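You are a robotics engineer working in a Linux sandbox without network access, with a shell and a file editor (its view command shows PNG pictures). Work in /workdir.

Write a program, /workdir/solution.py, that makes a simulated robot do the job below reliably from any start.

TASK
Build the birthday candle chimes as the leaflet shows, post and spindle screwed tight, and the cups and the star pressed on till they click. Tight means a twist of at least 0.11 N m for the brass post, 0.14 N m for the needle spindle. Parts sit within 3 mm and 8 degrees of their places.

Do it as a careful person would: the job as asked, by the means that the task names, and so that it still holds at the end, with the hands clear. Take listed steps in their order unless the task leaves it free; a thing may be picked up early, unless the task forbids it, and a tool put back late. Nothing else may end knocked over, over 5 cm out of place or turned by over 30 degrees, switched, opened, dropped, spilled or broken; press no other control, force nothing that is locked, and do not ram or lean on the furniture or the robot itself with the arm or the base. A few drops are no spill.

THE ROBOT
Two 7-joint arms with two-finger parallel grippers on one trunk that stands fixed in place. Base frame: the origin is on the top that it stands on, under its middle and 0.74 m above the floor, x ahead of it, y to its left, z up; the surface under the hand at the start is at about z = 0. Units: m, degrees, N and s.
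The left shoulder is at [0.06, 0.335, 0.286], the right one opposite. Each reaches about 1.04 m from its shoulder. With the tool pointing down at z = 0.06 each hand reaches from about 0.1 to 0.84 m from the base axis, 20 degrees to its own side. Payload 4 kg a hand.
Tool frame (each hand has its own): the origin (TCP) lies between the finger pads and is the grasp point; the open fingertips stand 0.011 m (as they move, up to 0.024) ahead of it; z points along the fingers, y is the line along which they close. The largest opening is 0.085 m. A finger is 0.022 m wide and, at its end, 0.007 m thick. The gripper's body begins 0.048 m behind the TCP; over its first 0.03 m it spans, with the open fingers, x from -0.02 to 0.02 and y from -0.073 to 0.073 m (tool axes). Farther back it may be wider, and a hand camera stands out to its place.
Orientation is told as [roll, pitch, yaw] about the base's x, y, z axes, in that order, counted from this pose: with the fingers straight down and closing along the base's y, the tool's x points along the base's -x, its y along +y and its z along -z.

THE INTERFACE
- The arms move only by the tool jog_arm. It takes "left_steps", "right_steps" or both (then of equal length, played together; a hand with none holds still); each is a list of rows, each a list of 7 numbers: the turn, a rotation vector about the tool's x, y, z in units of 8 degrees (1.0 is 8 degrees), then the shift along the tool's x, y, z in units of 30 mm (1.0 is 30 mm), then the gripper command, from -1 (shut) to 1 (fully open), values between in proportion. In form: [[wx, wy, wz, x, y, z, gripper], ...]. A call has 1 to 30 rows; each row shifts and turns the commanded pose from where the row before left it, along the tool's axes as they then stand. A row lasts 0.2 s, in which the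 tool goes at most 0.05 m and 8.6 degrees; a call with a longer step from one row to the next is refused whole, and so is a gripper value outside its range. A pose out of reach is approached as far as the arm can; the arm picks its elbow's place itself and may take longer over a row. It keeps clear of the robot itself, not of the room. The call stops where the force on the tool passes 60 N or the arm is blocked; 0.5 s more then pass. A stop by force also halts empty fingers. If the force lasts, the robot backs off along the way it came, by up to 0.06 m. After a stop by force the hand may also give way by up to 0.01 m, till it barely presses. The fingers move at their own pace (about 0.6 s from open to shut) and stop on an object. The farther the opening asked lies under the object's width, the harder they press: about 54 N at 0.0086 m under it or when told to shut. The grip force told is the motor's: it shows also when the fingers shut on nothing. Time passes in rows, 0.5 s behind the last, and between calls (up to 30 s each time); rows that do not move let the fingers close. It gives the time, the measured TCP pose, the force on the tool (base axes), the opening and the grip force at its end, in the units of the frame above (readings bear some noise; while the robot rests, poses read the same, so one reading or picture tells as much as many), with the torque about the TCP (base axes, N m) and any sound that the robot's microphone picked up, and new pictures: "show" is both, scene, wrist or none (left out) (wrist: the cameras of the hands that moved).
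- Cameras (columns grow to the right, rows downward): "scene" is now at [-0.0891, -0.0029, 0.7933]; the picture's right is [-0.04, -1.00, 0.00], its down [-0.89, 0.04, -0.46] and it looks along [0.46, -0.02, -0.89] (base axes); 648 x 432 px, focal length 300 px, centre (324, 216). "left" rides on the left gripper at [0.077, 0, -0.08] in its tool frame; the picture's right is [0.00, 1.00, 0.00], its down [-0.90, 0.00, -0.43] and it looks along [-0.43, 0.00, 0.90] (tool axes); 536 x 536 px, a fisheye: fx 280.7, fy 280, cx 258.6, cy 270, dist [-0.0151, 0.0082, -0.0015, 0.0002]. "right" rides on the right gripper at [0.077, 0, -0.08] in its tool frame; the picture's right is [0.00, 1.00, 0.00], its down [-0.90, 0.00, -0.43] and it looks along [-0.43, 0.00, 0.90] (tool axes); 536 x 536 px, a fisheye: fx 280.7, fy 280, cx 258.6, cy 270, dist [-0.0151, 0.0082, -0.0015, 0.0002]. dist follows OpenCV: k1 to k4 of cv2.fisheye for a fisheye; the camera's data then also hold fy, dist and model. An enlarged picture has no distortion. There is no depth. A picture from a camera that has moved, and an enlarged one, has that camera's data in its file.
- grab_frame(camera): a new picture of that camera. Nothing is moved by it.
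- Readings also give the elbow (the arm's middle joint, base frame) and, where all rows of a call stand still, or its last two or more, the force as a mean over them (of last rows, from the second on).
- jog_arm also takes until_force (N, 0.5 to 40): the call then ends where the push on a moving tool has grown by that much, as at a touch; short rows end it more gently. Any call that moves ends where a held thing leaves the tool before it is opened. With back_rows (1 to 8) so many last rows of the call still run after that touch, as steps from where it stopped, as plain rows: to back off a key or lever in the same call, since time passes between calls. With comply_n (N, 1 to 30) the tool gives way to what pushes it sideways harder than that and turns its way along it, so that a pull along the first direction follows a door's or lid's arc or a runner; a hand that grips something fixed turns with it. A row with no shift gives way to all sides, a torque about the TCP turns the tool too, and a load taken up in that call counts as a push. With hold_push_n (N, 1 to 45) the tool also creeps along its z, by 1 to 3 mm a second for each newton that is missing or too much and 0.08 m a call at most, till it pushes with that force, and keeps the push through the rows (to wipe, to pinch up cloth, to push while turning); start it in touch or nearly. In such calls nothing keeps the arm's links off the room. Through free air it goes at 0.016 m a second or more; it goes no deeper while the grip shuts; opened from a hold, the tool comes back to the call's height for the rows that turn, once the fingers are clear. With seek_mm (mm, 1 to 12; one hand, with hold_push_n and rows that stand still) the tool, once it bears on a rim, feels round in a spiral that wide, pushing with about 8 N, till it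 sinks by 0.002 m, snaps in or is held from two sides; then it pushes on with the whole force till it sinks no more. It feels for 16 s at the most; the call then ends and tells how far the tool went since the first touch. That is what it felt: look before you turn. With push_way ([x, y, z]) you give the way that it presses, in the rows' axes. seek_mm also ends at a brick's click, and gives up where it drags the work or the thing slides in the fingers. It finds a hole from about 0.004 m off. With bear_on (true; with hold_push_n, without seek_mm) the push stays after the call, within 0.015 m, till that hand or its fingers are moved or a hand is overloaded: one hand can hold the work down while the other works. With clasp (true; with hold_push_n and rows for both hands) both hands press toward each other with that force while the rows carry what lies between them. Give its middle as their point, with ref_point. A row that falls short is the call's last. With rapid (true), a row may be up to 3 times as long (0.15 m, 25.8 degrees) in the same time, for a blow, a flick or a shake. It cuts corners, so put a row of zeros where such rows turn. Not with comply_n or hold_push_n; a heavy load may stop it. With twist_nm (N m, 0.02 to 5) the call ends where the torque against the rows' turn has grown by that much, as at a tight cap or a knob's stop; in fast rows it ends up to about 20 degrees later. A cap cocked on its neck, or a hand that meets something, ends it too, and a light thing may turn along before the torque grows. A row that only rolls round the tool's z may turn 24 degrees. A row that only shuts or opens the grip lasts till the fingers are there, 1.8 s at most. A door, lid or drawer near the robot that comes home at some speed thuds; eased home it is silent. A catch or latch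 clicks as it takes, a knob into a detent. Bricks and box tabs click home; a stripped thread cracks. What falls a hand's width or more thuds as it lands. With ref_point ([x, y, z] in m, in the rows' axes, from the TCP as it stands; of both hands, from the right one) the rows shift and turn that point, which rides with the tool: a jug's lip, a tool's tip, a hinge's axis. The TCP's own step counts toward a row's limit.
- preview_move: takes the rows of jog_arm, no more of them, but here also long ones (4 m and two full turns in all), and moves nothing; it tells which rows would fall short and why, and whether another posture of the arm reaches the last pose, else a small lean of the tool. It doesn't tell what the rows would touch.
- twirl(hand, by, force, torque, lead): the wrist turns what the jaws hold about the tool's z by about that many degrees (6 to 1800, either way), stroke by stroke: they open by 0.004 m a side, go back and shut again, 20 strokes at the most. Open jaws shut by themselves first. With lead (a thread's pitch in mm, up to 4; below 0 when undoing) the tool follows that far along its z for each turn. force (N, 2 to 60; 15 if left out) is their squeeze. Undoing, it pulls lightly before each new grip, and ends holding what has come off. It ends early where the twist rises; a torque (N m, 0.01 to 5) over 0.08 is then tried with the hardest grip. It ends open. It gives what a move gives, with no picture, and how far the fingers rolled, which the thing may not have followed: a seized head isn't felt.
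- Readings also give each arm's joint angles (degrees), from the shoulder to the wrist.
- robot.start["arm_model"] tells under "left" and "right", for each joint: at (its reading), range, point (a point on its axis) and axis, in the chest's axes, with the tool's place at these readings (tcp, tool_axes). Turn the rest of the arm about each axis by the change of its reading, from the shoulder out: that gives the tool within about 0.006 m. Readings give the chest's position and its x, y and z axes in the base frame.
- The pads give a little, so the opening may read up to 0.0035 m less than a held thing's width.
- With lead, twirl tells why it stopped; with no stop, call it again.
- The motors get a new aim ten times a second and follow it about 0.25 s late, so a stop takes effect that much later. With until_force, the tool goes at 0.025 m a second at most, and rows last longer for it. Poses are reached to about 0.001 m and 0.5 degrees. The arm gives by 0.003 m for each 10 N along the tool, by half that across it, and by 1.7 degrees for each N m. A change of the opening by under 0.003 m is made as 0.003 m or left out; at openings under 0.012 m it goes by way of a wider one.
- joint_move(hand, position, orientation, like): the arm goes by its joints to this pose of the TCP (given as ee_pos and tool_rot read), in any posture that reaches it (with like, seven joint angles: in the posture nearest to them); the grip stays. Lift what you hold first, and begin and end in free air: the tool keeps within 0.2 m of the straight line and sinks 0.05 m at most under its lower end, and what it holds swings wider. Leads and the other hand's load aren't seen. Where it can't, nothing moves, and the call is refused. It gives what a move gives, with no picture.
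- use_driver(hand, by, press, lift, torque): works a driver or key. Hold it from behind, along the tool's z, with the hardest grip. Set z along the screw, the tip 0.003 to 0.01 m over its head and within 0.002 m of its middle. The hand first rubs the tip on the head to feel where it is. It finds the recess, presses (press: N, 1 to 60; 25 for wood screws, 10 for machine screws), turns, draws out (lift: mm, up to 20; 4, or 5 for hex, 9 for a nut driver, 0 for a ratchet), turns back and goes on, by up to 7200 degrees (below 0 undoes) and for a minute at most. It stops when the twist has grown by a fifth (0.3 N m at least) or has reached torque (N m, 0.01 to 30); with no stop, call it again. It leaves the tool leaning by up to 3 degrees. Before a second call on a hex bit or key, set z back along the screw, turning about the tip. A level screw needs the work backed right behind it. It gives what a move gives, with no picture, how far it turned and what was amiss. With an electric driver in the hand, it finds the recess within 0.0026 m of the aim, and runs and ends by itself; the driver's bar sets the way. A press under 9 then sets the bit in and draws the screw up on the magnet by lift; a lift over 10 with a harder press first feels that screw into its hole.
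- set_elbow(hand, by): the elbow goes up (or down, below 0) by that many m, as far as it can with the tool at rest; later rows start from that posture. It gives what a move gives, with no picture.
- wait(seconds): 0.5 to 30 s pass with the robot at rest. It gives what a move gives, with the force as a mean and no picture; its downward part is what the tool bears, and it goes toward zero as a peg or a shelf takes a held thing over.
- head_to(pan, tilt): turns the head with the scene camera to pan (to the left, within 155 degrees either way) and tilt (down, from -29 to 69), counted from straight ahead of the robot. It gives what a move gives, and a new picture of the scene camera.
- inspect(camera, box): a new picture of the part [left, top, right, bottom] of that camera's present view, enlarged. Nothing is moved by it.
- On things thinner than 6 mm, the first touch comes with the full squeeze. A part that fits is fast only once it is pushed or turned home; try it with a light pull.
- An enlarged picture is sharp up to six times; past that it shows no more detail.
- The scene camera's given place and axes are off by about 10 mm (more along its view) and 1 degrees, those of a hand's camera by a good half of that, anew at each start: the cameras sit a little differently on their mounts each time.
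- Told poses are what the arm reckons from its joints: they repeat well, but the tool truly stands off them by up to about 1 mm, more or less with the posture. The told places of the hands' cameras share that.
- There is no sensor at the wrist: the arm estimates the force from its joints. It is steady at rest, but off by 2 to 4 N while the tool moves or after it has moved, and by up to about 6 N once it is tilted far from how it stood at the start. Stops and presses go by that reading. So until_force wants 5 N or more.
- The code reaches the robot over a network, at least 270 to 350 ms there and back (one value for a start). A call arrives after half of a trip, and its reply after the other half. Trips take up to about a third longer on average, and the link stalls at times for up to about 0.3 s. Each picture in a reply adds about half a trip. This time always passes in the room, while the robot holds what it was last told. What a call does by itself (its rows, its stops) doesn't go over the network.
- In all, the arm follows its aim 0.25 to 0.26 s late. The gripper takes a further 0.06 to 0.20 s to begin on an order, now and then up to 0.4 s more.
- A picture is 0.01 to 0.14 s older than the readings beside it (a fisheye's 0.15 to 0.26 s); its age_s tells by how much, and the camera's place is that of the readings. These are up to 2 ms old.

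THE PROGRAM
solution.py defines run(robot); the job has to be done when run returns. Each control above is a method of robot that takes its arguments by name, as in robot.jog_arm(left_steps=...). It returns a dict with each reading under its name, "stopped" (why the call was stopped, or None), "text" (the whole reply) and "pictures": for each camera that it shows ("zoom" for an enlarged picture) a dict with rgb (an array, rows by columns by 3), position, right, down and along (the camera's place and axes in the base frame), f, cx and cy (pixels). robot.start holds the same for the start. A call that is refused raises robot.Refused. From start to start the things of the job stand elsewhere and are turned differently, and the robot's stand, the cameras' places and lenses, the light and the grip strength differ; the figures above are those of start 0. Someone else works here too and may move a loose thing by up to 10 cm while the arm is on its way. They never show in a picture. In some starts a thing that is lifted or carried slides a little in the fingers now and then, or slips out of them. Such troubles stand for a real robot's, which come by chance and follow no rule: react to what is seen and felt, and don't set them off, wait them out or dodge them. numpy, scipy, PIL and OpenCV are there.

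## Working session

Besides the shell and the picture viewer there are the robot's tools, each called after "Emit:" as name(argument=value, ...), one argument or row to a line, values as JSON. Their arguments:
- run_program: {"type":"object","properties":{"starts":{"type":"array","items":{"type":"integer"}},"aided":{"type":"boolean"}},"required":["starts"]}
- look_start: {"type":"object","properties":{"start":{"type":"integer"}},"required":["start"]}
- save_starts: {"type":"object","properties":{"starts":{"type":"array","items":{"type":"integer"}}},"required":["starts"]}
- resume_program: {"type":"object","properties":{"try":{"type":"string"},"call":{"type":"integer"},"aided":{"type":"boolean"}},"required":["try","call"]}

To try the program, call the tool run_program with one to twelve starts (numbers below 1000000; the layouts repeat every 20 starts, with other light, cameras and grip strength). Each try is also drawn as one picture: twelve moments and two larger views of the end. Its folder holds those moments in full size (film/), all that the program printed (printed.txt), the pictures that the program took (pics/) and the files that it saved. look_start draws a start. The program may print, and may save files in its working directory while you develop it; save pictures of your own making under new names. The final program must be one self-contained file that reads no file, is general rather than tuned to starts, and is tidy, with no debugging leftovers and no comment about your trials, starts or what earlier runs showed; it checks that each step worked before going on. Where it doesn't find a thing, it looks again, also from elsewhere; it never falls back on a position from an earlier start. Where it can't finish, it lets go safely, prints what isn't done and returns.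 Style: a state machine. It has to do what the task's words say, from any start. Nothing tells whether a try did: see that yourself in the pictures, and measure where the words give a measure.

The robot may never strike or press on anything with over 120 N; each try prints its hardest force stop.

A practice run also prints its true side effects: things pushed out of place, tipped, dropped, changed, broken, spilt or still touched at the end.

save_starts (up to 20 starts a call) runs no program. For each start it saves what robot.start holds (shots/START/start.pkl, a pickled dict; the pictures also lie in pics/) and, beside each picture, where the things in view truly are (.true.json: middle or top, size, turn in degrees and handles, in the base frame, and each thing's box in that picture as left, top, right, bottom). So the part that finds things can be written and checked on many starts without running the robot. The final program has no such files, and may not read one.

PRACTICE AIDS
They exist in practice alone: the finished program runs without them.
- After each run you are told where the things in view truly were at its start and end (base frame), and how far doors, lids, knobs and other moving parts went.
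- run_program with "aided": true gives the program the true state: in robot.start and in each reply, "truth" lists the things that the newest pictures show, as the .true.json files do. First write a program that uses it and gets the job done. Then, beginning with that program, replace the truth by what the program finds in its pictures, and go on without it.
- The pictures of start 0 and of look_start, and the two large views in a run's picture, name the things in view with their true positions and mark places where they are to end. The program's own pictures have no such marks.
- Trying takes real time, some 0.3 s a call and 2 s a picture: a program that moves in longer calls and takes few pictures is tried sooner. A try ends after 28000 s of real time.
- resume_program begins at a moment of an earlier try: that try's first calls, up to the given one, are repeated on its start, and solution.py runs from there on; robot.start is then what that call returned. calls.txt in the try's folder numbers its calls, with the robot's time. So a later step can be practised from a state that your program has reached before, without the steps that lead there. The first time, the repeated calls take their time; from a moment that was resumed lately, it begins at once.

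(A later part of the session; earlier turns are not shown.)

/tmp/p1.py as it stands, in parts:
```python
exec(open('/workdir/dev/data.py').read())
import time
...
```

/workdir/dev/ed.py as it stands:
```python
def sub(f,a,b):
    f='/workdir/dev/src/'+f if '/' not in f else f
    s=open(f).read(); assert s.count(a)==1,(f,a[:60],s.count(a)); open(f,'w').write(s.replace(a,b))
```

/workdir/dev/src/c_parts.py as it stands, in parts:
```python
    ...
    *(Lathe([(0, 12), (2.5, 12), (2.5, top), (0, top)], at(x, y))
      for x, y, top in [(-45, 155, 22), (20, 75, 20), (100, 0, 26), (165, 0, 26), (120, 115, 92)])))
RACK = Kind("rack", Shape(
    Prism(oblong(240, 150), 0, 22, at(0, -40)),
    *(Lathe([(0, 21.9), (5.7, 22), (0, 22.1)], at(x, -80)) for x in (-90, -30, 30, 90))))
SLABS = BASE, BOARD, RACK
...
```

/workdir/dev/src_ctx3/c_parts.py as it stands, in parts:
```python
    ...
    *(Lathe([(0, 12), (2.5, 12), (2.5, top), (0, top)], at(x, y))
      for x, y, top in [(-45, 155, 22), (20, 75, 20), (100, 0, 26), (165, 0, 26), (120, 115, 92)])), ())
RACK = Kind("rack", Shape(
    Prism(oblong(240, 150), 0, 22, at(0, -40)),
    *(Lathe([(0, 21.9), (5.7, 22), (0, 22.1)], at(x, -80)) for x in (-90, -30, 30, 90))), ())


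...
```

```bash
cd /workdir; python - <<'E'
import sys; sys.path.insert(0,'/workdir/dev')
from ed import sub
sub('c_parts.py','(165, 0, 26), (120, 115, 92)])))','(165, 0, 26), (120, 115, 92)])),\n    period=360)')
sub('c_parts.py','for x in (-90, -30, 30, 90))))','for x in (-90, -30, 30, 90))),\n    period=360)')
E
OMP_NUM_THREADS=1 timeout 578 python /tmp/p1.py
```

```text
 1 |pos r |cup l l r r20/30(1.8,0.4) |can r l r r |bra r30/30(1.6,2.1) |spi r37/60(0.6,4.5) |bel r r15/15 |whe r7/0 |sta-NONE 13s
 2 |pos r15/15 |cup l l r15/15 l30/30(2.5,0.4) |can l l l r5/0 |bra *l |spi r43/60(1.8,4.7) |bel r60/60(6.4,4.3) r30/30(2.0,0.7) |whe r |sta-NONE 11s
 3 |pos r |cup l l15/15 l l49/60(1.2,3.0) |can l l15/15 l15/15 l15/15 |bra r15/15 |spi l22/75(0.2,5.9) |bel r r30/30(1.8,3.6) |whe r7/0 |sta r37/60(3.1,3.0) 9s
 4 |pos r |cup l15/15 l15/15 l l30/30(2.5,0.4) |can l l15/15 l l |bra r15/15 |spi l42/60(0.9,4.2) |bel r30/30(3.8,0.4) r15/15(2.5,0.1) |whe r7/0 |sta r27/60(1.8,3.2) 8s
 5 |pos r |cup l30/30 l l l30/30(6.9,0.4) |can l15/15 l l15/15 l |bra r15/15 |spi r40/60(3.2,4.6) |bel r r15/15(3.1,0.1) |whe r |sta r36/60(3.3,4.1) 9s
 6 |pos r |cup l30/30 l30/30 l l30/30 |can l l l l |bra r30/30(0.4,2.1) |spi r22/75(0.5,4.4) |bel r30/30(3.0,0.4) r |whe r23/30 |sta-NONE 10s
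 7 |pos r |cup l30/30 l l r |can l l l l |bra r15/15 |spi r32/60(1.3,3.4) |bel r30/30(2.5,0.4) r15/15 |whe r7/0 |sta-NONE 11s
 8 |pos r |cup l30/30 l l41/0 l30/30 |can l l l l |bra r15/15 |spi r37/60(0.5,3.7) |bel r30/30(1.8,0.4) r15/15 |whe r7/0 |sta r37/60(1.1,3.2) 8s
 9 |pos r |cup l30/30 l l30/30 l15/15(1.6,0.3) |can l l l l |bra r |spi-NONE |bel r30/30(1.8,0.4) r15/15 |whe r7/0 |sta r37/60(1.1,2.4) 9s
10 |pos r15/15 |cup r15/15 l l30/30(2.5,0.4) r |can l l r20/15 l15/15 |bra *l |spi-NONE |bel r r |whe r7/0 |sta-NONE 10s
11 |pos r |cup l30/30 l l15/15 l22/60(1.2,2.7) |can l l l l |bra r30/30(0.4,2.1) |spi-NONE |bel r30/30(2.0,0.4) r30/30(2.3,1.4) |whe r7/0 |sta-NONE 10s
12 |pos r |cup l15/15 l30/30 r l30/30(2.5,0.4) |can l l l l |bra r30/30 |spi r42/60(1.0,2.6) |bel r30/30(1.9,0.6) r14/15 |whe r5/0 |sta *l37/60(3.0,2.6) 11s
13 |pos r |cup l l30/30 l l50/75(1.6,4.3) |can l l l l |bra r15/15 |spi-NONE |bel r30/30(2.9,0.4) r3/30 |whe r7/0 |sta-NONE 9s
14 |pos r |cup l15/15 l15/15(2.5,0.1) l l15/15 |can l l l l |bra r |spi r47/45(2.1,2.0) |bel *l11/15 r30/30(1.8,0.4) |whe r |sta-NONE 12s
15 |pos r |cup l l30/30 l l30/30(2.0,0.4) |can l l l l |bra r |spi l37/60(0.6,4.4) |bel r r30/30(1.8,0.4) |whe r7/0 |sta-NONE 10s
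16 |pos r |cup l15/15 l l l30/30 |can l l l l |bra r |spi r37/60(1.1,3.7) |bel r r(3.6,0.0) |whe r |sta-NONE 11s
17 |pos r |cup l l r15/15 l30/30(1.6,0.4) |can r r r15/15 r |bra r30/30(0.7,2.1) |spi-NONE |bel r(1.7,0.2) r30/30(2.0,0.4) |whe r7/0 |sta-NONE 10s
18 |pos l |cup l30/30 l l30/30(1.7,0.4) l30/30 |can l l l l |bra l |spi l22/75(0.8,4.1) |bel l l5/30 |whe r24/30 |sta-NONE 11s
```

```bash
cd /workdir && ls dev dev/src && wc dev/src/*.py && cat dev/src/a_head.py dev/src/b_shapes.py
```

```text
dev:
cal0.py
data.py
ed.py
fix0.pkl
fixes.pkl
found.pkl
geo.py
geo2.py
geo3.py
lib0.py
lib1.py
logs.py
models1.py
mont.py
recorder.py
shapefit.py
src
src_ctx3
survey_exp.py
true_poses.pkl
v0.py

dev/src:
a_head.py
b_shapes.py
c_parts.py
d_vision.py
e_fit.py
f_search.py
g_hand.py
h_plan.py
   98   361  2628 dev/src/a_head.py
  150   837  7173 dev/src/b_shapes.py
  136   930  6119 dev/src/c_parts.py
   63   371  3101 dev/src/d_vision.py
   96   706  5303 dev/src/e_fit.py
  182  1270 10126 dev/src/f_search.py
  275  1625 13620 dev/src/g_hand.py
  110   751  5530 dev/src/h_plan.py
 1110  6851 53600 total
"""Builds the birthday candle chimes.

The hand cameras find each part by matching its outline. A planner picks a grasp that is clear of
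the surroundings both where the part lies and where it goes. A state machine works through the
leaflet's steps and checks each of them before it goes on.

Poses are 4 x 4 matrices in the base frame, in metres. Shapes are written in millimetres, with z
up from the part's foot.
"""
import functools
import itertools
import math
import re
from collections import namedtuple
from dataclasses import dataclass
from enum import Enum

import cv2
import numpy as np
from numpy.linalg import inv, norm
from scipy.optimize import least_squares
from scipy.spatial.transform import Rotation

MM = 0.001
X, Y, Z = np.eye(3)
HERE = np.eye(4)
DOWN = np.diag([-1.0, 1, -1, 1])


# Poses

def rot(axes, degrees):
    return Rotation.from_euler(axes, degrees, degrees=True).as_matrix()


def frame(place=(0, 0, 0), turn=HERE[:3, :3]):
    pose = np.eye(4)
    pose[:3, :3], pose[:3, 3] = turn, place
    return pose


def turned(axes, degrees):
    return frame(turn=rot(axes, degrees))


def apply(pose, points):
    return np.asarray(points) @ pose[:3, :3].T + pose[:3, 3]


def unit(vectors):
    return vectors / (norm(vectors, axis=-1, keepdims=True) + 1e-12)


def raised(pose, height):
    return frame(height * Z) @ pose


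def nudge(pose, twist):
    """The pose shifted and turned about its own origin, along the axes it is given in."""
    return frame(pose[:3, 3] + twist[:3], Rotation.from_rotvec(twist[3:]).as_matrix() @ pose[:3, :3])


def between(a, b):
    """The twist that nudges pose a into pose b."""
    return np.r_[b[:3, 3] - a[:3, 3], Rotation.from_matrix(b[:3, :3] @ a[:3, :3].T).as_rotvec()]


def wrap(degrees, period=360):
    return (degrees + period / 2) % period - period / 2


def heading(vector):
    return np.degrees(np.arctan2(vector[1], vector[0]))


def angle(a, b):
    return np.degrees(np.arctan2(norm(np.cross(a, b), axis=-1), (a * b).sum(-1)))


def swing(a, b):
    """The least turn, as a rotation vector, that takes direction a to direction b."""
    return unit(np.cross(a, b)) * np.radians(angle(a, b))


def tipped(pose, a, b):
    """The pose with the least turn about its origin that takes direction a to direction b."""
    return nudge(pose, np.r_[0, 0, 0, swing(a, b)])


def apart(a, b):
    """How many mm and degrees two poses differ by."""
    twist = between(a, b)
    return norm(twist[:3]) / MM, np.degrees(norm(twist[3:]))


def ring(radius, degrees):
    turn = np.radians(degrees)
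    return np.c_[radius * np.cos(turn), radius * np.sin(turn)]


# Shapes

def along_lines(starts, ends, gap):
    """Points about a gap apart on the lines, and the direction of the line at each."""
    counts = np.ceil(norm(ends - starts, axis=1) / gap).astype(int)
    line = np.repeat(np.arange(len(counts)), counts)
    share = (np.arange(len(line)) - (np.cumsum(counts) - counts)[line] + 0.5) / counts[line]
    spans = (ends - starts)[line]
    return starts[line] + share[:, None] * spans, unit(spans)


def on_circles(radii, heights, gap):
    """Points about a gap apart on circles about z, their outward directions and their circles."""
    counts = np.where(radii > 0, np.clip(2 * np.pi * radii / gap, 8, 240), 0).astype(int)
    circle = np.repeat(np.arange(len(counts)), counts)
    turn = 2 * np.pi * (np.arange(len(circle)) - (np.cumsum(counts) - counts)[circle]) / counts[circle]
    outward = np.c_[np.cos(turn), np.sin(turn), 0 * turn]
    return outward * radii[circle, None] + heights[circle, None] * Z, outward, circle


def through_box(points, eye, low, high):
    """Where the sight lines from the points to the eye enter and leave a box, and their directions."""
    ways = unit(eye - points) + 1e-12
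    a, b = (low - points) / ways, (high - points) / ways
    near = np.maximum(np.minimum(a, b).max(-1), 0.4 * MM)
    far = np.minimum(np.maximum(a, b).min(-1), norm(eye - points, axis=-1))
    return near, far, ways


class Solid:
    """A body made from a flat outline. It lies between the corners low and high of its own frame."""
    CELL = 0.2 * MM

    def __init__(self, outline, pose, low, high):
        self.pose, self.back, self.low, self.high = pose, inv(pose), low, high
        self.corner = outline.min(0) - 4 * self.CELL
        cells = (outline - self.corner) / self.CELL
        mask = np.zeros((cells.max(0)[::-1] + 5).astype(int), np.uint8)
        cv2.fillPoly(mask, [np.round(cells * 16).astype(np.int32)], 1, shift=4)
        self.mask = cv2.erode(mask, np.ones((3, 3), np.uint8)) > 0

    def in_outline(self, a, b):
        column = np.clip((a - self.corner[0]) / self.CELL + 0.5, 0, self.mask.shape[1] - 1)
        row = np.clip((b - self.corner[1]) / self.CELL + 0.5, 0, self.mask.shape[0] - 1)
        return self.mask[row.astype(int), column.astype(int)]

    def hides(self, points, eye):
        points = apply(self.back, points)
        near, far, ways = through_box(points, apply(self.back, eye), self.low, self.high)
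        hit = far > near
        if hit.any():
            near, depth = near[hit, None], (far - near)[hit, None]
            steps = near + depth * np.linspace(0.01, 0.99, int(np.clip(depth.max() / MM, 3, 40)))
            hit[hit] = self.inside(points[hit, None] + steps[..., None] * ways[hit, None]).any(1)
        return hit


class Lathe(Solid):
    """A turned body. Its profile of (radius, height) runs out along the foot, up, and in again."""

    def __init__(self, profile, pose=HERE):
        self.profile = np.array(profile) * MM
        (_, bottom), (radius, top) = self.profile.min(0), self.profile.max(0)
        outline = np.vstack([self.profile, self.profile[::-1] * [-1, 1]])
        super().__init__(outline, pose, np.array([-radius, -radius, bottom]), np.array([radius, radius, top]))
        self.normals = unit(np.diff(self.profile, axis=0))[:, ::-1] * [1, -1]
        self.sharp = (self.normals[1:] * self.normals[:-1]).sum(1) < np.cos(np.radians(33))

    def inside(self, points):
        return self.in_outline(np.hypot(points[..., 0], points[..., 1]), points[..., 2])

    def edges(self, eye, gap):
        points, outward, circle = on_circles(*self.profile[1:-1].T, gap)
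        sight = np.c_[((eye - points) * outward).sum(1), eye[2] - points[:, 2]]
        before, after = ((sight * self.normals[circle + k]).sum(1) > 0 for k in (0, 1))
        shown = np.where(self.sharp[circle], before | after, before != after)
        level = (self.profile[:-1] * self.normals).sum(1) - self.normals[:, 1] * eye[2]
        cosine = level / (self.normals[:, 0] * np.hypot(eye[0], eye[1]) + 1e-12)
        sides = np.tile(np.flatnonzero(np.abs(cosine) < 1), 2)
        turn = heading(eye) + np.degrees(np.arccos(cosine[sides])) * np.repeat([-1, 1], len(sides) // 2)
        ends = (np.c_[ring(self.profile[k, 0], turn), self.profile[k, 1]] for k in (sides, sides + 1))
        flanks, ways = along_lines(*ends, gap)
        return np.vstack([points[shown], flanks]), np.vstack([np.cross(Z, outward[shown]), ways])

    def surface(self, gap):
        section = np.vstack([self.profile, along_lines(self.profile[:-1], self.profile[1:], gap)[0]])
        return on_circles(*section.T, gap)[0]


class Prism(Solid):
    """A plate with an outline of (x, y) between two heights."""

    def __init__(self, outline, bottom, top, pose=HERE):
        outline = np.array(outline) * MM
        super().__init__(outline, pose, np.r_[outline.min(0), bottom * MM], np.r_[outline.max(0), top * MM])
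        lower, upper = (np.c_[outline, np.full(len(outline), z * MM)] for z in (bottom, top))
        lines = [(upper, np.roll(upper, 1, 0))]
        if top - bottom > 1:
            lines += [(lower, np.roll(lower, 1, 0)), (lower, upper)]
        self.starts, self.ends = map(np.vstack, zip(*lines))

    def inside(self, points):
        return self.in_outline(points[..., 0], points[..., 1]) & (
            np.abs(2 * points[..., 2] - self.low[2] - self.high[2]) < self.high[2] - self.low[2] - self.CELL)

    def edges(self, eye, gap):
        return along_lines(self.starts, self.ends, gap)

    def surface(self, gap):
        x, y = np.mgrid[self.low[0] + gap / 2:self.high[0]:gap, self.low[1] + gap / 2:self.high[1]:gap]
        x, y = x[self.in_outline(x, y)], y[self.in_outline(x, y)]
        faces = [np.c_[x, y, np.full(len(x), z)] for z in (self.low[2], self.high[2])]
        return np.vstack([self.starts, self.edges(None, gap)[0], *faces])


class Shape:
    """Solids that belong together."""

    def __init__(self, *solids):
        self.solids = solids
        self.points = np.vstack([apply(solid.pose, solid.surface(4 * MM)) for solid in solids])
        self.middle = (self.points.min(0) + self.points.max(0)) / 2
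        self.radius = norm(self.points - self.middle, axis=1).max()

    def hides(self, points, eye):
        hidden = np.zeros(len(points), bool)
        if (norm(np.cross(unit(points - eye), self.middle - eye), axis=1) < self.radius).any():
            for solid in self.solids:
                hidden[~hidden] = solid.hides(points[~hidden], eye)
        return hidden

    def edges(self, eye, gap):
        """Points on the outlines and creases that the eye sees, and the edge's direction at each."""
        found = []
        for solid in self.solids:
            points, ways = solid.edges(apply(solid.back, eye), gap)
            found.append((apply(solid.pose, points), ways @ solid.pose[:3, :3].T))
        points, ways = map(np.vstack, zip(*found))
        seen = ~self.hides(points, eye)
        return points[seen], ways[seen]


def oblong(length, width):
    return np.array([(-1, -1), (1, -1), (1, 1), (-1, 1)]) * (length / 2, width / 2)


def at(x, y, z=0):
    return frame(np.array([x, y, z]) * MM)
```

```bash
cd /workdir && cat dev/src/c_parts.py dev/src/d_vision.py
```

```text
# The parts

Grip = namedtuple("Grip", "low high width squeeze turns", defaults=[range(0, 360, 15)])
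Grip.__doc__ = """The stretch of a part's axis that the pads close on, its width there and how much less to open,
in mm, and the turns about the axis at which the fingers may close."""


@dataclass(eq=False)
class Kind:
    name: str
    shape: Shape
    count: int = 1
    tints: tuple = ()
    usual: tuple = ((0, 0),)  # roll and pitch of the ways it lies in the kit
    rests: tuple = ((0, 0),)  # roll and pitch of the ways it can lie on a flat top
    holder: float = 0  # the height at which it stands in its holder, in mm
    period: float = 0  # the turn about z after which it looks the same; 0 for a turned part
    grip: Grip = None


BRASS, COPPER, RED, WHITE, BLUE = range(5)
HOLES = [at(*place) for place in ring(60, [45, 135, 225, 315])]
PINS = [at(44, 0), at(-44, 0)]
VANE = [(7, -2.1), (58.3, -17.2), (64.4, 0), (58.3, 17.2), (7, 2.1)]
STRIKER = [(0, 0), (1.3, 0.3), (2.2, 1.3), (2.5, 2.5), (2.2, 3.7), (1.3, 4.7), (0, 5)]

BASE = Kind("base", Shape(
    Lathe([(0, 0), (85, 0), (85, 20.5), (84.6, 21.6), (83.5, 22), (0, 22)]),
    Lathe([(0, 22), (14, 22), (14, 26), (3, 26), (3, 37), (2, 38), (0, 38)]),
    *(Lathe([(0, 21.9), (6, 22), (0, 22.1)], hole) for hole in HOLES)),
    tints=(BLUE,), period=90)
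POST = Kind("post", Shape(
    Lathe([(0, 0), (11, 0), (11, 18), (6.5, 18), (6.5, 67), (11, 67), (11, 80), (3, 80), (3, 96), (2, 97), (0, 97)])),
    tints=(BRASS,), rests=((0, 0), (0, 90)), holder=12, grip=Grip(67, 80, 22, 6))
CUP = Kind("cup", Shape(
    Lathe([(0, 0), (3.7, 0), (5, 1.3), (5, 12), (18, 12), (18, 13.5), (10, 13.5), (10, 33), (8.3, 33), (7, 31.7),
           (7, 14), (0, 14)])),
    count=4, tints=(BRASS,), usual=((0, 0), (0, 41)), rests=((0, 0), (0, 41), (0, 112), (0, 180)),
    grip=Grip(14, 33, 20, 6))
CANDLE = Kind("candle", Shape(
    Lathe([(0, 0), (6.5, 0), (6.5, 74), (1.2, 82.7), (0, 83)])),
    count=4, tints=(RED,), rests=((0, 0), (0, 90)), holder=6, grip=Grip(48, 74, 13, 3))
BRACKET = Kind("bracket", Shape(
    Prism(oblong(103.5, 13.5), 0.5, 4.5),
    Lathe([(0, 1), (4.1, 1), (4.1, 0), (11, 0), (11, 8), (4.1, 8), (4.1, 1.1), (0, 1.1)]),
    *(Lathe([(0, 4.5), (6, 4.5), (6, 8), (2, 8), (2, 33.5), (0, 33.5)], pin) for pin in PINS)),
    tints=(WHITE,), rests=((0, 0), (110, 0)), holder=22, period=180, grip=Grip(0, 8, 22, 6, (0, 180)))
SPINDLE = Kind("spindle", Shape(
    Lathe([(0, 0), (11.2, 0), (11.2, 19.5), (2.5, 19.5), (2.5, 84), (0.5, 88), (0, 88)])),
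    tints=(BRASS, WHITE), usual=((0, 97),), rests=((0, 0), (0, 97)), grip=Grip(0, 19.5, 22.4, 7))
BELL = Kind("bell", Shape(
    Lathe([(0, 0), (18, 0), (18, 8), (16.6, 12.6), (12, 17), (3, 19.5), (2.7, 18.3), (2.7, 5), (0, 5)])),
    count=2, tints=(COPPER,), usual=((0, 0), (0, 24)), rests=((0, 0), (0, 165)), grip=Grip(0, 8, 36, 3.5))
WHEEL = Kind("wheel", Shape(
    Lathe([(0, 52), (8, 52), (8, 86.5), (2.5, 86.5), (2.5, 94), (0, 94)]),
    *(Prism(VANE, -0.3, 0.3, at(0, 0, 61.5) @ turned("xz", [25, turn])) for turn in range(0, 360, 45)),
    *(Lathe(STRIKER, at(*place)) for place in ring(63, [45, 135, 225, 315]))),
    tints=(BRASS,), rests=((0, 0), (0, 155)), holder=18, period=90, grip=Grip(70, 86, 16, 6))
STAR = Kind("star", Shape(
    Prism(ring(np.tile([20, 9], 5), range(90, 450, 36)) + (0, 27.8), -2.8, 2.8, turned("x", 90)),
    Lathe([(0, 9), (2.6, 9), (2.6, 0), (7, 0), (7, 14), (4, 20), (0, 20)])),
    tints=(BRASS,), usual=((97, 0), (97, 25), (97, -25)), rests=((0, 0), (97, 0)), period=180,
    grip=Grip(10.5, 12.7, 23.6, 4.6, (90, 270)))

# The board's origin is under the bracket, the rack's in the middle of the row of candles.
BOARD = Kind("board", Shape(
    Prism(oblong(270, 225), 0, 12, at(65, 77.5)),
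    *(Prism(oblong(8, 40), 12, 22, at(x, 0)) for x in (-37, 37)),
    *(Lathe([(0, 12), (2.5, 12), (2.5, top), (0, top)], at(x, y))
      for x, y, top in [(-45, 155, 22), (20, 75, 20), (100, 0, 26), (165, 0, 26), (120, 115, 92)])),
    period=360)
RACK = Kind("rack", Shape(
    Prism(oblong(240, 150), 0, 22, at(0, -40)),
    *(Lathe([(0, 21.9), (5.7, 22), (0, 22.1)], at(x, -80)) for x in (-90, -30, 30, 90))),
    period=360)
SLABS = BASE, BOARD, RACK


@dataclass(eq=False)
class Step:
    """A step of the leaflet. Heights are in mm above the part's final place."""
    kind: Kind
    carrier: Kind
    places: list
    entry: float  # where the part first meets its carrier
    loose: float = 0  # where it sits till it is pressed or screwed home
    hold: Grip = None  # how it is held from above for that
    twist: float = 0  # the least twist of a tight thread, in N m


STEPS = [
    Step(POST, BASE, [at(0, 0, 26)], 12, 3, Grip(67, 80, 22, 3), 0.11),
    Step(CUP, BASE, [hole @ at(0, 0, 13) for hole in HOLES], 9, 1, Grip(14.5, 33, 20, 10)),
    Step(CANDLE, CUP, [at(0, 0, 14)], 19),
    Step(BRACKET, POST, [at(0, 0, 80)], 17),
    Step(SPINDLE, POST, [at(0, 0, 88)], 9, 6, Grip(36, 70, 5, 5), 0.14),
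    Step(BELL, BRACKET, [pin @ at(0, 0, 8) for pin in PINS], 26),
    Step(WHEEL, SPINDLE, [at(0, 0, 14)], 22),
    Step(STAR, WHEEL, [at(0, 0, 86)], 8, 1, Grip(21.5, 45, 5.6, 5.6, (0, 180))),
]


class Seat(namedtuple("Seat", "step carrier number")):
    @property
    def pose(self):
        return self.carrier.pose @ self.step.places[self.number]


@dataclass(eq=False)
class Thing:
    kind: Kind
    pose: np.ndarray
    seat: Seat = None
    fast: bool = False
    setbacks: int = 0

    @property
    def middle(self):
        return apply(self.pose, self.kind.shape.middle)

    @property
    def points(self):
        return apply(self.pose, self.kind.shape.points)


def ground(things, points):
    """The height of the table, or of the slab that lies on it, under each point."""
    heights = np.zeros(points.shape[:-1])
    for thing in things:
        if thing.kind in SLABS:
            slab = thing.kind.shape.solids[0]
            local = apply(inv(thing.pose @ slab.pose), points) * [1.03, 1.03, 0] + slab.high[2] / 2 * Z
            heights = np.maximum(heights, slab.inside(local) * slab.high[2])
    return heights


# Seeing

class View:
    """A pinhole picture and the pose of its camera: x right, y down, z along the view."""

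    def __init__(self, rgb, pose, focal, centre, hiders=()):
        self.rgb, self.focal, self.centre, self.hiders = rgb, focal, np.array(centre), hiders
        self.pose, self.back, self.eye = pose, inv(pose), pose[:3, 3]
        self.size = np.array(rgb.shape[1::-1])
        self.gradients = {}

    def project(self, points):
        local = apply(self.back, points)
        return local[..., :2] / np.maximum(local[..., 2:], MM) * self.focal + self.centre

    def on_level(self, pixels, height):
        """The points at that height which the pixels show."""
        rays = np.c_[(pixels - self.centre) / self.focal, np.ones(len(pixels))] @ self.pose[:3, :3].T
        return self.eye + rays * (height - self.eye[2]) / rays[:, 2:]

    def frames(self, points):
        pixels = self.project(points)
        return ((pixels > 3) & (pixels < self.size - 4)).all(-1)

    def sees(self, points, things):
        seen = self.frames(points)
        for shape, pose in [*self.hiders, *((thing.kind.shape, thing.pose) for thing in things)]:
            back = inv(pose)
            seen[seen] = ~shape.hides(apply(back, points[seen]), apply(back, self.eye))
        return seen

    def gradient(self, blur):
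        if blur not in self.gradients:
            lab = cv2.GaussianBlur(cv2.cvtColor(self.rgb.astype(np.float32) / 255, cv2.COLOR_RGB2Lab), (0, 0), blur)
            across, down = (cv2.Scharr(lab, -1, k, 1 - k, scale=blur / 32) for k in (1, 0))
            pairs = (across, across), (across, down), (down, down)
            self.gradients[blur] = np.dstack([np.einsum("ijk,ijk->ij", a, b) for a, b in pairs])
        return self.gradients[blur]


def edge_strength(tensor, nx, ny):
    """How much more the colour changes along the normal than across it."""
    xx, xy, yy = tensor[..., 0], tensor[..., 1], tensor[..., 2]
    along = np.maximum(xx * (nx * nx) + xy * (2 * nx * ny) + yy * (ny * ny), 0)
    return np.maximum(np.sqrt(along) - np.sqrt(np.maximum(xx + yy - along, 0)), 0)


def from_above(views, low, high, pixel):
    """Pictures from one eye, joined into the straight-down view of the table between two corners."""
    eye = views[0].eye
    size = np.ceil((np.array(high) - low)[::-1] / pixel).astype(int)
    pose = frame(eye, np.c_[-Y, -X, -Z])
    joined = View(np.zeros((*size[::-1], 3), np.uint8), pose, eye[2] / pixel, (high - eye[:2])[::-1] / pixel)
    corners = np.array([(0, 0), (1, 0), (1, 1), (0, 1)], np.float32) * size.astype(np.float32)
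    for view in sorted(views, key=lambda v: v.focal):
        warp = cv2.getPerspectiveTransform(view.project(joined.on_level(corners, 0)).astype(np.float32), corners)
        shrink = view.focal / joined.focal
        source = cv2.GaussianBlur(view.rgb, (0, 0), 0.35 * shrink) if shrink > 1.3 else view.rgb
        covered = cv2.warpPerspective(np.full(view.size[::-1], 255, np.uint8), warp, size) == 255
        joined.rgb[covered] = cv2.warpPerspective(source, warp, size)[covered]
    return joined
```

```bash
cd /workdir && cat dev/src/e_fit.py dev/src/f_search.py
```

```text
Fit = namedtuple("Fit", "pose information score")
FINE = 0.8 * MM


def known_to(shift, turn, axes=HERE, lever=(0, 0, 0)):
    """The information matrix of a pose known to so many mm and degrees, at a lever from its origin."""
    change = np.eye(6)
    change[:3, 3:] = np.cross(np.eye(3), lever).T
    change = np.kron(np.eye(2), axes[:3, :3].T) @ change
    return change.T / np.r_[np.ones(3) * shift * MM, np.ones(3) * np.radians(turn)] ** 2 @ change


def loosened(information, shift, turn):
    return inv(inv(information) + inv(known_to(shift, turn)))


def find_edges(shape, pose, view, others, reach):
    """Looks for the picture's edges across those of the shape.

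    Gives the edge points, how each moves in the picture, how far off the clearest edges lie there
    and how clear they are. Lengths in the picture are counted in units of the reach.
    """
    pixel = norm(apply(pose, shape.middle) - view.eye) / view.focal
    reach = max(reach / pixel, 3)
    points, ways = shape.edges(apply(inv(pose), view.eye), max(shape.radius / 20, 3 * pixel))
    points, ways = apply(pose, points), ways @ pose[:3, :3].T
    seen = view.sees(points, others) & (norm(np.cross(ways, unit(points - view.eye)), axis=1) > 0.25)
    points, ways = points[seen], ways[seen]
    if not len(points):
        return points, ways, np.zeros((0, 4)), np.zeros((0, 4))
    pixels, local = view.project(points), apply(view.back, points)
    normals = unit(view.project(points + 0.1 * MM * ways) - pixels)[:, ::-1] * [1, -1]
    steps = np.linspace(-1, 1, int(np.clip(3 * reach, 13, 61)))
    probes = (pixels[:, None] + reach * steps[:, None] * normals[:, None]).astype(np.float32)
    tensor = cv2.remap(view.gradient(1.2 if reach < 25 else 2.4), probes, None, cv2.INTER_LINEAR)
    strength = edge_strength(tensor, normals[:, :1], normals[:, 1:])
    left, middle, right = strength[:, :-2], strength[:, 1:-1], strength[:, 2:]
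    crests = middle * ((middle >= left) & (middle > right))
    best = np.arange(len(points))[:, None], np.argsort(-crests)[:, :4]
    share = (left - right)[best] / np.minimum((left - 2 * middle + right)[best], -1e-6) / 2
    offsets = steps[1 + best[1]] + np.clip(share, -0.5, 0.5) * (steps[1] - steps[0])
    slopes = np.c_[normals, -(normals * local[:, :2]).sum(1) / local[:, 2]] * view.focal / local[:, 2:] / reach
    return points, slopes @ view.pose[:3, :3].T, offsets, crests[best] ** 2 / (crests[best] ** 2 + 0.5)


def fit(shape, expected, prior, views, others=(), reach=4 * MM):
    """The pose near the expected one at which the shape's edges lie on those of the pictures.

    Each round follows many starts at once, since like edges lie side by side. The shape's size is
    free by a little, so that it is not trusted too far as a sign of distance. The score is the
    share of the edges that were found.
    """
    pose, chance, votes = expected, np.random.default_rng(0), 60
    weights = np.diag([0] * 6 + [0.005 ** -2])
    weights[:6, :6] = prior
    for width in [reach, *np.geomspace(reach, FINE, 1 + math.ceil(math.log2(reach / FINE)))]:
        edges = [find_edges(shape, pose, view, others, width) for view in views]
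        points, slopes, offsets, clear = map(np.concatenate, zip(*edges))
        if len(points) < 12:
            return Fit(expected, prior, 0)
        growth = (slopes * (points - apply(pose, shape.middle))).sum(1)
        jacobian = np.c_[slopes, np.cross(points - pose[:3, 3], slopes), growth]
        drift = np.r_[between(expected, pose), 0]
        scatter = np.linalg.cholesky(inv(weights + 25 * jacobian.T @ jacobian / len(points)))
        steps = chance.normal(size=(40, 7)) @ scatter.T * np.linspace(0, 1.5, 40)[:, None]
        for tolerance in np.geomspace(0.35, max(0.08, 0.3 * FINE / width), 7):
            misfit = offsets - (steps @ jacobian.T)[..., None]
            match = clear * np.exp(-0.5 * (misfit / tolerance) ** 2)
            weighted = jacobian.T * match.max(2)[:, None] * votes / len(points) / tolerance ** 2
            normal = weighted @ jacobian + weights
            targets = offsets[np.arange(len(points)), match.argmax(2)]
            steps = np.linalg.solve(normal, weighted @ targets[..., None] - (weights @ drift)[:, None])[..., 0]
        scores = match.max(2).mean(1)
        best = np.argmax(votes * scores - ((steps + drift) @ weights * (steps + drift)).sum(1) / 2)
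        pose = nudge(pose, steps[best, :6])
    return Fit(pose, inv(inv(normal[best])[:6, :6]), scores[best])


def camera_error(views, fits):
    """How a hand camera sits off its told pose, and the pose of the flat-lying thing it saw."""
    scales = [np.linalg.cholesky(loosened(found.information, 0.4, 0.06)).T for found in fits]

    def poses(guess):
        return nudge(HERE, guess[:6]), frame([*guess[6:8], 0], rot("z", guess[8]))

    def misfit(guess):
        error, pose = poses(guess)
        seen = [view.pose @ inv(error) @ view.back @ pose for view in views]
        return np.r_[guess[:3] / 0.01, guess[3:6] / 0.02,
                     np.ravel([scale @ between(f.pose, s) for scale, f, s in zip(scales, fits, seen)])]

    first = fits[0].pose
    guess = np.r_[np.zeros(6), first[:2, 3], heading(first[:, 0])]
    return poses(least_squares(misfit, guess, x_scale=[MM] * 8 + [0.1], loss="soft_l1").x)


def tints_of(rgb):
    """For each of the parts' colours, how well each pixel has it, from 0 to 1."""
    red, green, blue = np.log(cv2.GaussianBlur(rgb, (0, 0), 0.8).astype(np.float32) + 2).transpose(2, 0, 1)
    green, blue, lit = green - red, blue - green, red > 3
    yellow = green - blue / 2.2
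    wood = np.median(yellow[lit & (blue < -0.4)]) if (lit & (blue < -0.4)).any() else 0
    margins = [(yellow - wood - 0.08) / 0.08, np.minimum(-0.66 - green, green - blue + 0.1) / 0.12,
               np.minimum(-0.72 - green, blue - green) / 0.12, np.minimum((blue + 0.45) / 0.3, (0.08 - blue) / 0.1),
               (blue - 0.02) / 0.08]
    return np.clip(0.5 + np.array(margins), 0, 1) * lit


def edge_maps(view):
    """For each of eight directions, how clear an edge lies at or beside each pixel, from 0 to 1."""
    maps = []
    for nx, ny in ring(1, np.arange(8) * 22.5).astype(np.float32):
        strength = edge_strength(view.gradient(1.0), nx, ny)
        step = np.array([round(ny), round(nx)])
        crest = (strength >= np.roll(strength, step, (0, 1))) & (strength >= np.roll(strength, -step, (0, 1)))
        clear = crest * strength ** 2 / (strength ** 2 + 1)
        maps.append(np.maximum(cv2.dilate(clear, np.ones((3, 3))), 0.5 * cv2.dilate(clear, np.ones((5, 5)))))
    return np.array(maps)


def resting(kind, turn, level):
    """The pose of a part so turned, with its middle over the origin and its lowest point at the level."""
    middle = turn @ kind.shape.middle
    return frame([-middle[0], -middle[1], level - (kind.shape.points @ turn[2]).min()], turn)


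@functools.cache
def template(shape, way):
    """Sixty of the edge points that are seen from afar along this way, and their directions."""
    way = unit(np.array(way))
    points, ways = shape.edges(shape.middle + 0.35 * way, shape.radius / 20)
    length = np.cumsum(norm(np.cross(ways, way), axis=1))
    chosen = np.searchsorted(length, (np.arange(60) + 0.5) / 60 * length[-1])
    return points[chosen], ways[chosen]


def match(kind, pose, view, maps, tile):
    """Slides a resting part over a straight-down view's edge maps. Yields the scores and poses at the peaks."""
    margin = (maps.shape[1] - view.size[1]) // 2
    windows = np.lib.stride_tricks.sliding_window_view(maps, (tile, tile), (1, 2))
    height = np.median(apply(pose, kind.shape.points)[:, 2])

    def placed(pixel):
        return frame(view.on_level(np.array([pixel]), height)[0] * [1, 1, 0]) @ pose

    for corner in itertools.product(*(range(0, size, tile) for size in view.size)):
        centred = placed(np.add(corner, tile // 2))
        way = unit((view.eye - apply(centred, kind.shape.middle)) @ pose[:3, :3])
        points, ways = template(kind.shape, tuple(np.round(7 * way)))
        pixels, ahead = view.project(apply(centred, [points, points + MM * ways]))
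        directions = np.round(heading((ahead - pixels).T) / 22.5 + 4).astype(int) % 8
        columns, rows = np.clip(pixels + 0.5 + margin - tile // 2, 0, np.array(windows.shape[2:0:-1]) - 1).astype(int).T
        scores = windows[directions, rows, columns].sum(0, dtype=np.uint16)
        least = 0.35 * 255 * len(points)
        if scores.max() > least:
            peaks = (scores > least) & (scores == cv2.dilate(scores, np.ones((9, 9))))
            for row, column in np.argwhere(peaks):
                yield scores[row, column] / 255 / len(points), placed(np.add(corner, (column, row)))


class Sight:
    """The pictures taken from one place, of the table about a spot."""

    def __init__(self, views, spot, span):
        self.views = views
        self.overhead = functools.cache(lambda pixel: from_above(views, spot[:2] - span, spot[:2] + span, pixel))
        self.edges = functools.cache(lambda pixel: edge_maps(self.overhead(pixel)))
        self.tints = functools.cache(lambda pixel: tints_of(self.overhead(pixel).rgb))

    def cards(self, pixel):
        """The outlines, in pixels, of the leaflets that stand behind the work."""
        view = self.overhead(pixel)
        white = np.uint8(self.tints(pixel)[WHITE] > 0.95)
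        white[max(0, int(view.project([0.46, 0, 0])[1])):] = 0
        for step, size in (cv2.MORPH_CLOSE, 0.006), (cv2.MORPH_OPEN, 0.018):
            white = cv2.morphologyEx(white, step, np.ones([int(size / pixel) | 1] * 2))
        outlines = cv2.findContours(white, cv2.RETR_EXTERNAL, cv2.CHAIN_APPROX_SIMPLE)[0]
        return [cv2.convexHull(outline)[:, 0] for outline in outlines if cv2.contourArea(outline) * pixel ** 2 > 0.001]

    def card_points(self):
        """Points on the leaflets, which lean back from their lower edges."""
        feet = [self.overhead(0.00125).on_level(outline, 0) for outline in self.cards(0.00125)]
        feet = np.vstack([np.zeros((0, 3)), *(along_lines(foot, np.roll(foot, 1, 0), 0.015)[0] for foot in feet)])
        return (feet + np.arange(0, 0.28, 0.015)[:, None, None] * [0.5, 0, 1]).reshape(-1, 3)

    def candidates(self, kind, rests, known):
        """Scores and rough poses of what looks like the kind and is none of the known things."""
        pixel = 0.00125 if kind.shape.radius < 0.06 else 0.0025
        view = self.overhead(pixel)
        tint = cv2.dilate(self.tints(pixel)[list(kind.tints)].max(0), np.ones((5, 5)))
        taken = np.zeros(tint.shape, np.uint8)
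        cv2.fillPoly(taken, self.cards(pixel), 1)
        for thing in known:
            points = thing.points
            points = points[view.frames(points) & (points[:, 2] > (0.024 if thing.kind in SLABS else -1))]
            taken[tuple(view.project(points).round().astype(int).T[::-1])] = 1
        taken = cv2.dilate(taken, np.ones((5, 5)))
        maps = np.pad(np.uint8(self.edges(pixel) * (55 + 200 * tint) * (1 - 0.8 * taken)), ((0, 0), (150, 150), (150, 150)))
        for rest in rests:
            period = 360 if any(rest) else kind.period
            sway = kind.shape.radius * (1 if kind.period else np.sin(np.radians(rest[1])))
            for yaw in np.linspace(0, period, int(np.radians(period) * sway / (3.5 * pixel)) + 1, endpoint=False):
                pose = resting(kind, rot("xyz", [*rest, yaw]), 0.006)
                heights = apply(pose, kind.shape.points)[:, 2]
                tile = int(np.clip(1.5 * (view.eye[2] - heights.mean()) / heights.std(), 20, 112))
                yield from match(kind, pose, view, maps, tile)


def discover(kind, count, rests, sights, known):
    """Up to so many things of the kind in the sights, apart from the known ones, each with its views."""
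    rough = [(score, pose, sight) for sight in sights for score, pose in sight.candidates(kind, rests, known)]
    rough.sort(key=lambda candidate: -candidate[0])
    spots, fits = [], []
    for score, pose, sight in rough:
        if score < 0.6 * rough[0][0]:
            break
        marks = apply(pose, [kind.shape.middle, kind.shape.middle + 0.02 * Z])
        tried = next((spot for spot in spots if norm(spot[0][1][0] - marks[0]) < 0.02), [])
        if not tried and len(spots) < count + 3:
            spots.append(tried)
        elif len(tried) in (0, 3) or any(s is sight and norm(marks - m, axis=1).max() < 0.007 for s, m in tried):
            continue
        tried.append((sight, marks))
        views = [view for view in sight.views if view.frames(marks).any()] or sight.views
        found = fit(kind.shape, pose, known_to([5, 5, 10], [12, 12, 8], lever=marks[0] - pose[:3, 3]), views)
        fits.append((score + found.score, Thing(kind, found.pose), views))
    things = []
    for score, thing, views in sorted(fits, key=lambda found: -found[0]):
        if score > 1.1 and all(norm(thing.middle[:2] - other.middle[:2]) > 0.02 for other, _ in things):
            things.append((thing, views))
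    return things[:count]


def nearest_rest(kind, pose):
    """The pose tipped about the part's middle into the nearest way in which it can lie flat."""
    spins = rot("z", np.arange(0, 360, kind.period or 2)[:, None])
    ups = (rot("xy", kind.rests)[:, 2] @ spins).reshape(-1, 3) @ pose[:3, :3].T
    middle = frame(kind.shape.middle)
    return tipped(pose @ middle, ups[ups[:, 2].argmax()], Z) @ inv(middle)


def grounded(kind, pose, eye, level):
    """The pose moved along the line of sight till the part touches the level, and the lever to where it does."""
    for _ in range(3):
        points = apply(pose, kind.shape.points)
        heights = points[:, 2] - level(points)
        lever = points[heights.argmin()] - pose[:3, 3]
        way = apply(pose, kind.shape.middle) - eye
        pose = frame(-way / way[2] * heights.min()) @ pose
    return pose, lever


def locate(kind, guess, views, others):
    """Fits a loose part. One picture tells its distance badly, so the ways in which it may rest are tried."""
    def refined(start, level, shift, turn):
        pose, lever = grounded(kind, start, views[-1].eye, level)
        return fit(kind.shape, pose, known_to(shift, turn, lever=lever), views, others, 2 * MM)

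    top = functools.partial(ground, others)
    free = fit(kind.shape, guess, known_to([4, 4, 6], 8, lever=guess[:3, :3] @ kind.shape.middle), views, others)
    options = [(-0.16, free), (0, refined(free.pose, top, [2, 2, 0.5], 3))]
    flat = nearest_rest(kind, free.pose)
    if apart(flat, free.pose)[1] < 35:
        options.append((0.06, refined(flat, top, [2, 2, 0.1], [0.3, 0.3, 4])))
        if kind.holder and angle(flat[:3, 2], Z) < 1:
            options.append((0.1, refined(flat, lambda _: kind.holder * MM, [2, 2, 0.1], [0.5, 0.5, 4])))
    return max(options, key=lambda option: option[0] + option[1].score)[1]


def holder_under(kind, pose, sights, others):
    """The board or rack that lies at about this pose, one way round or the other."""
    views = [view for sight in sights for view in sight.views]
    guesses = [frame(pose[:3, 3] * [1, 1, 0], rot("z", heading(pose[:, 0]) + turn)) for turn in (0, 180)]
    prior = known_to([4, 4, 0.1], [0.05, 0.05, 2])
    fits = [fit(kind.shape, guess, prior, views, others, 8 * MM) for guess in guesses]
    return Thing(kind, max(fits, key=lambda found: found.score).pose)
```

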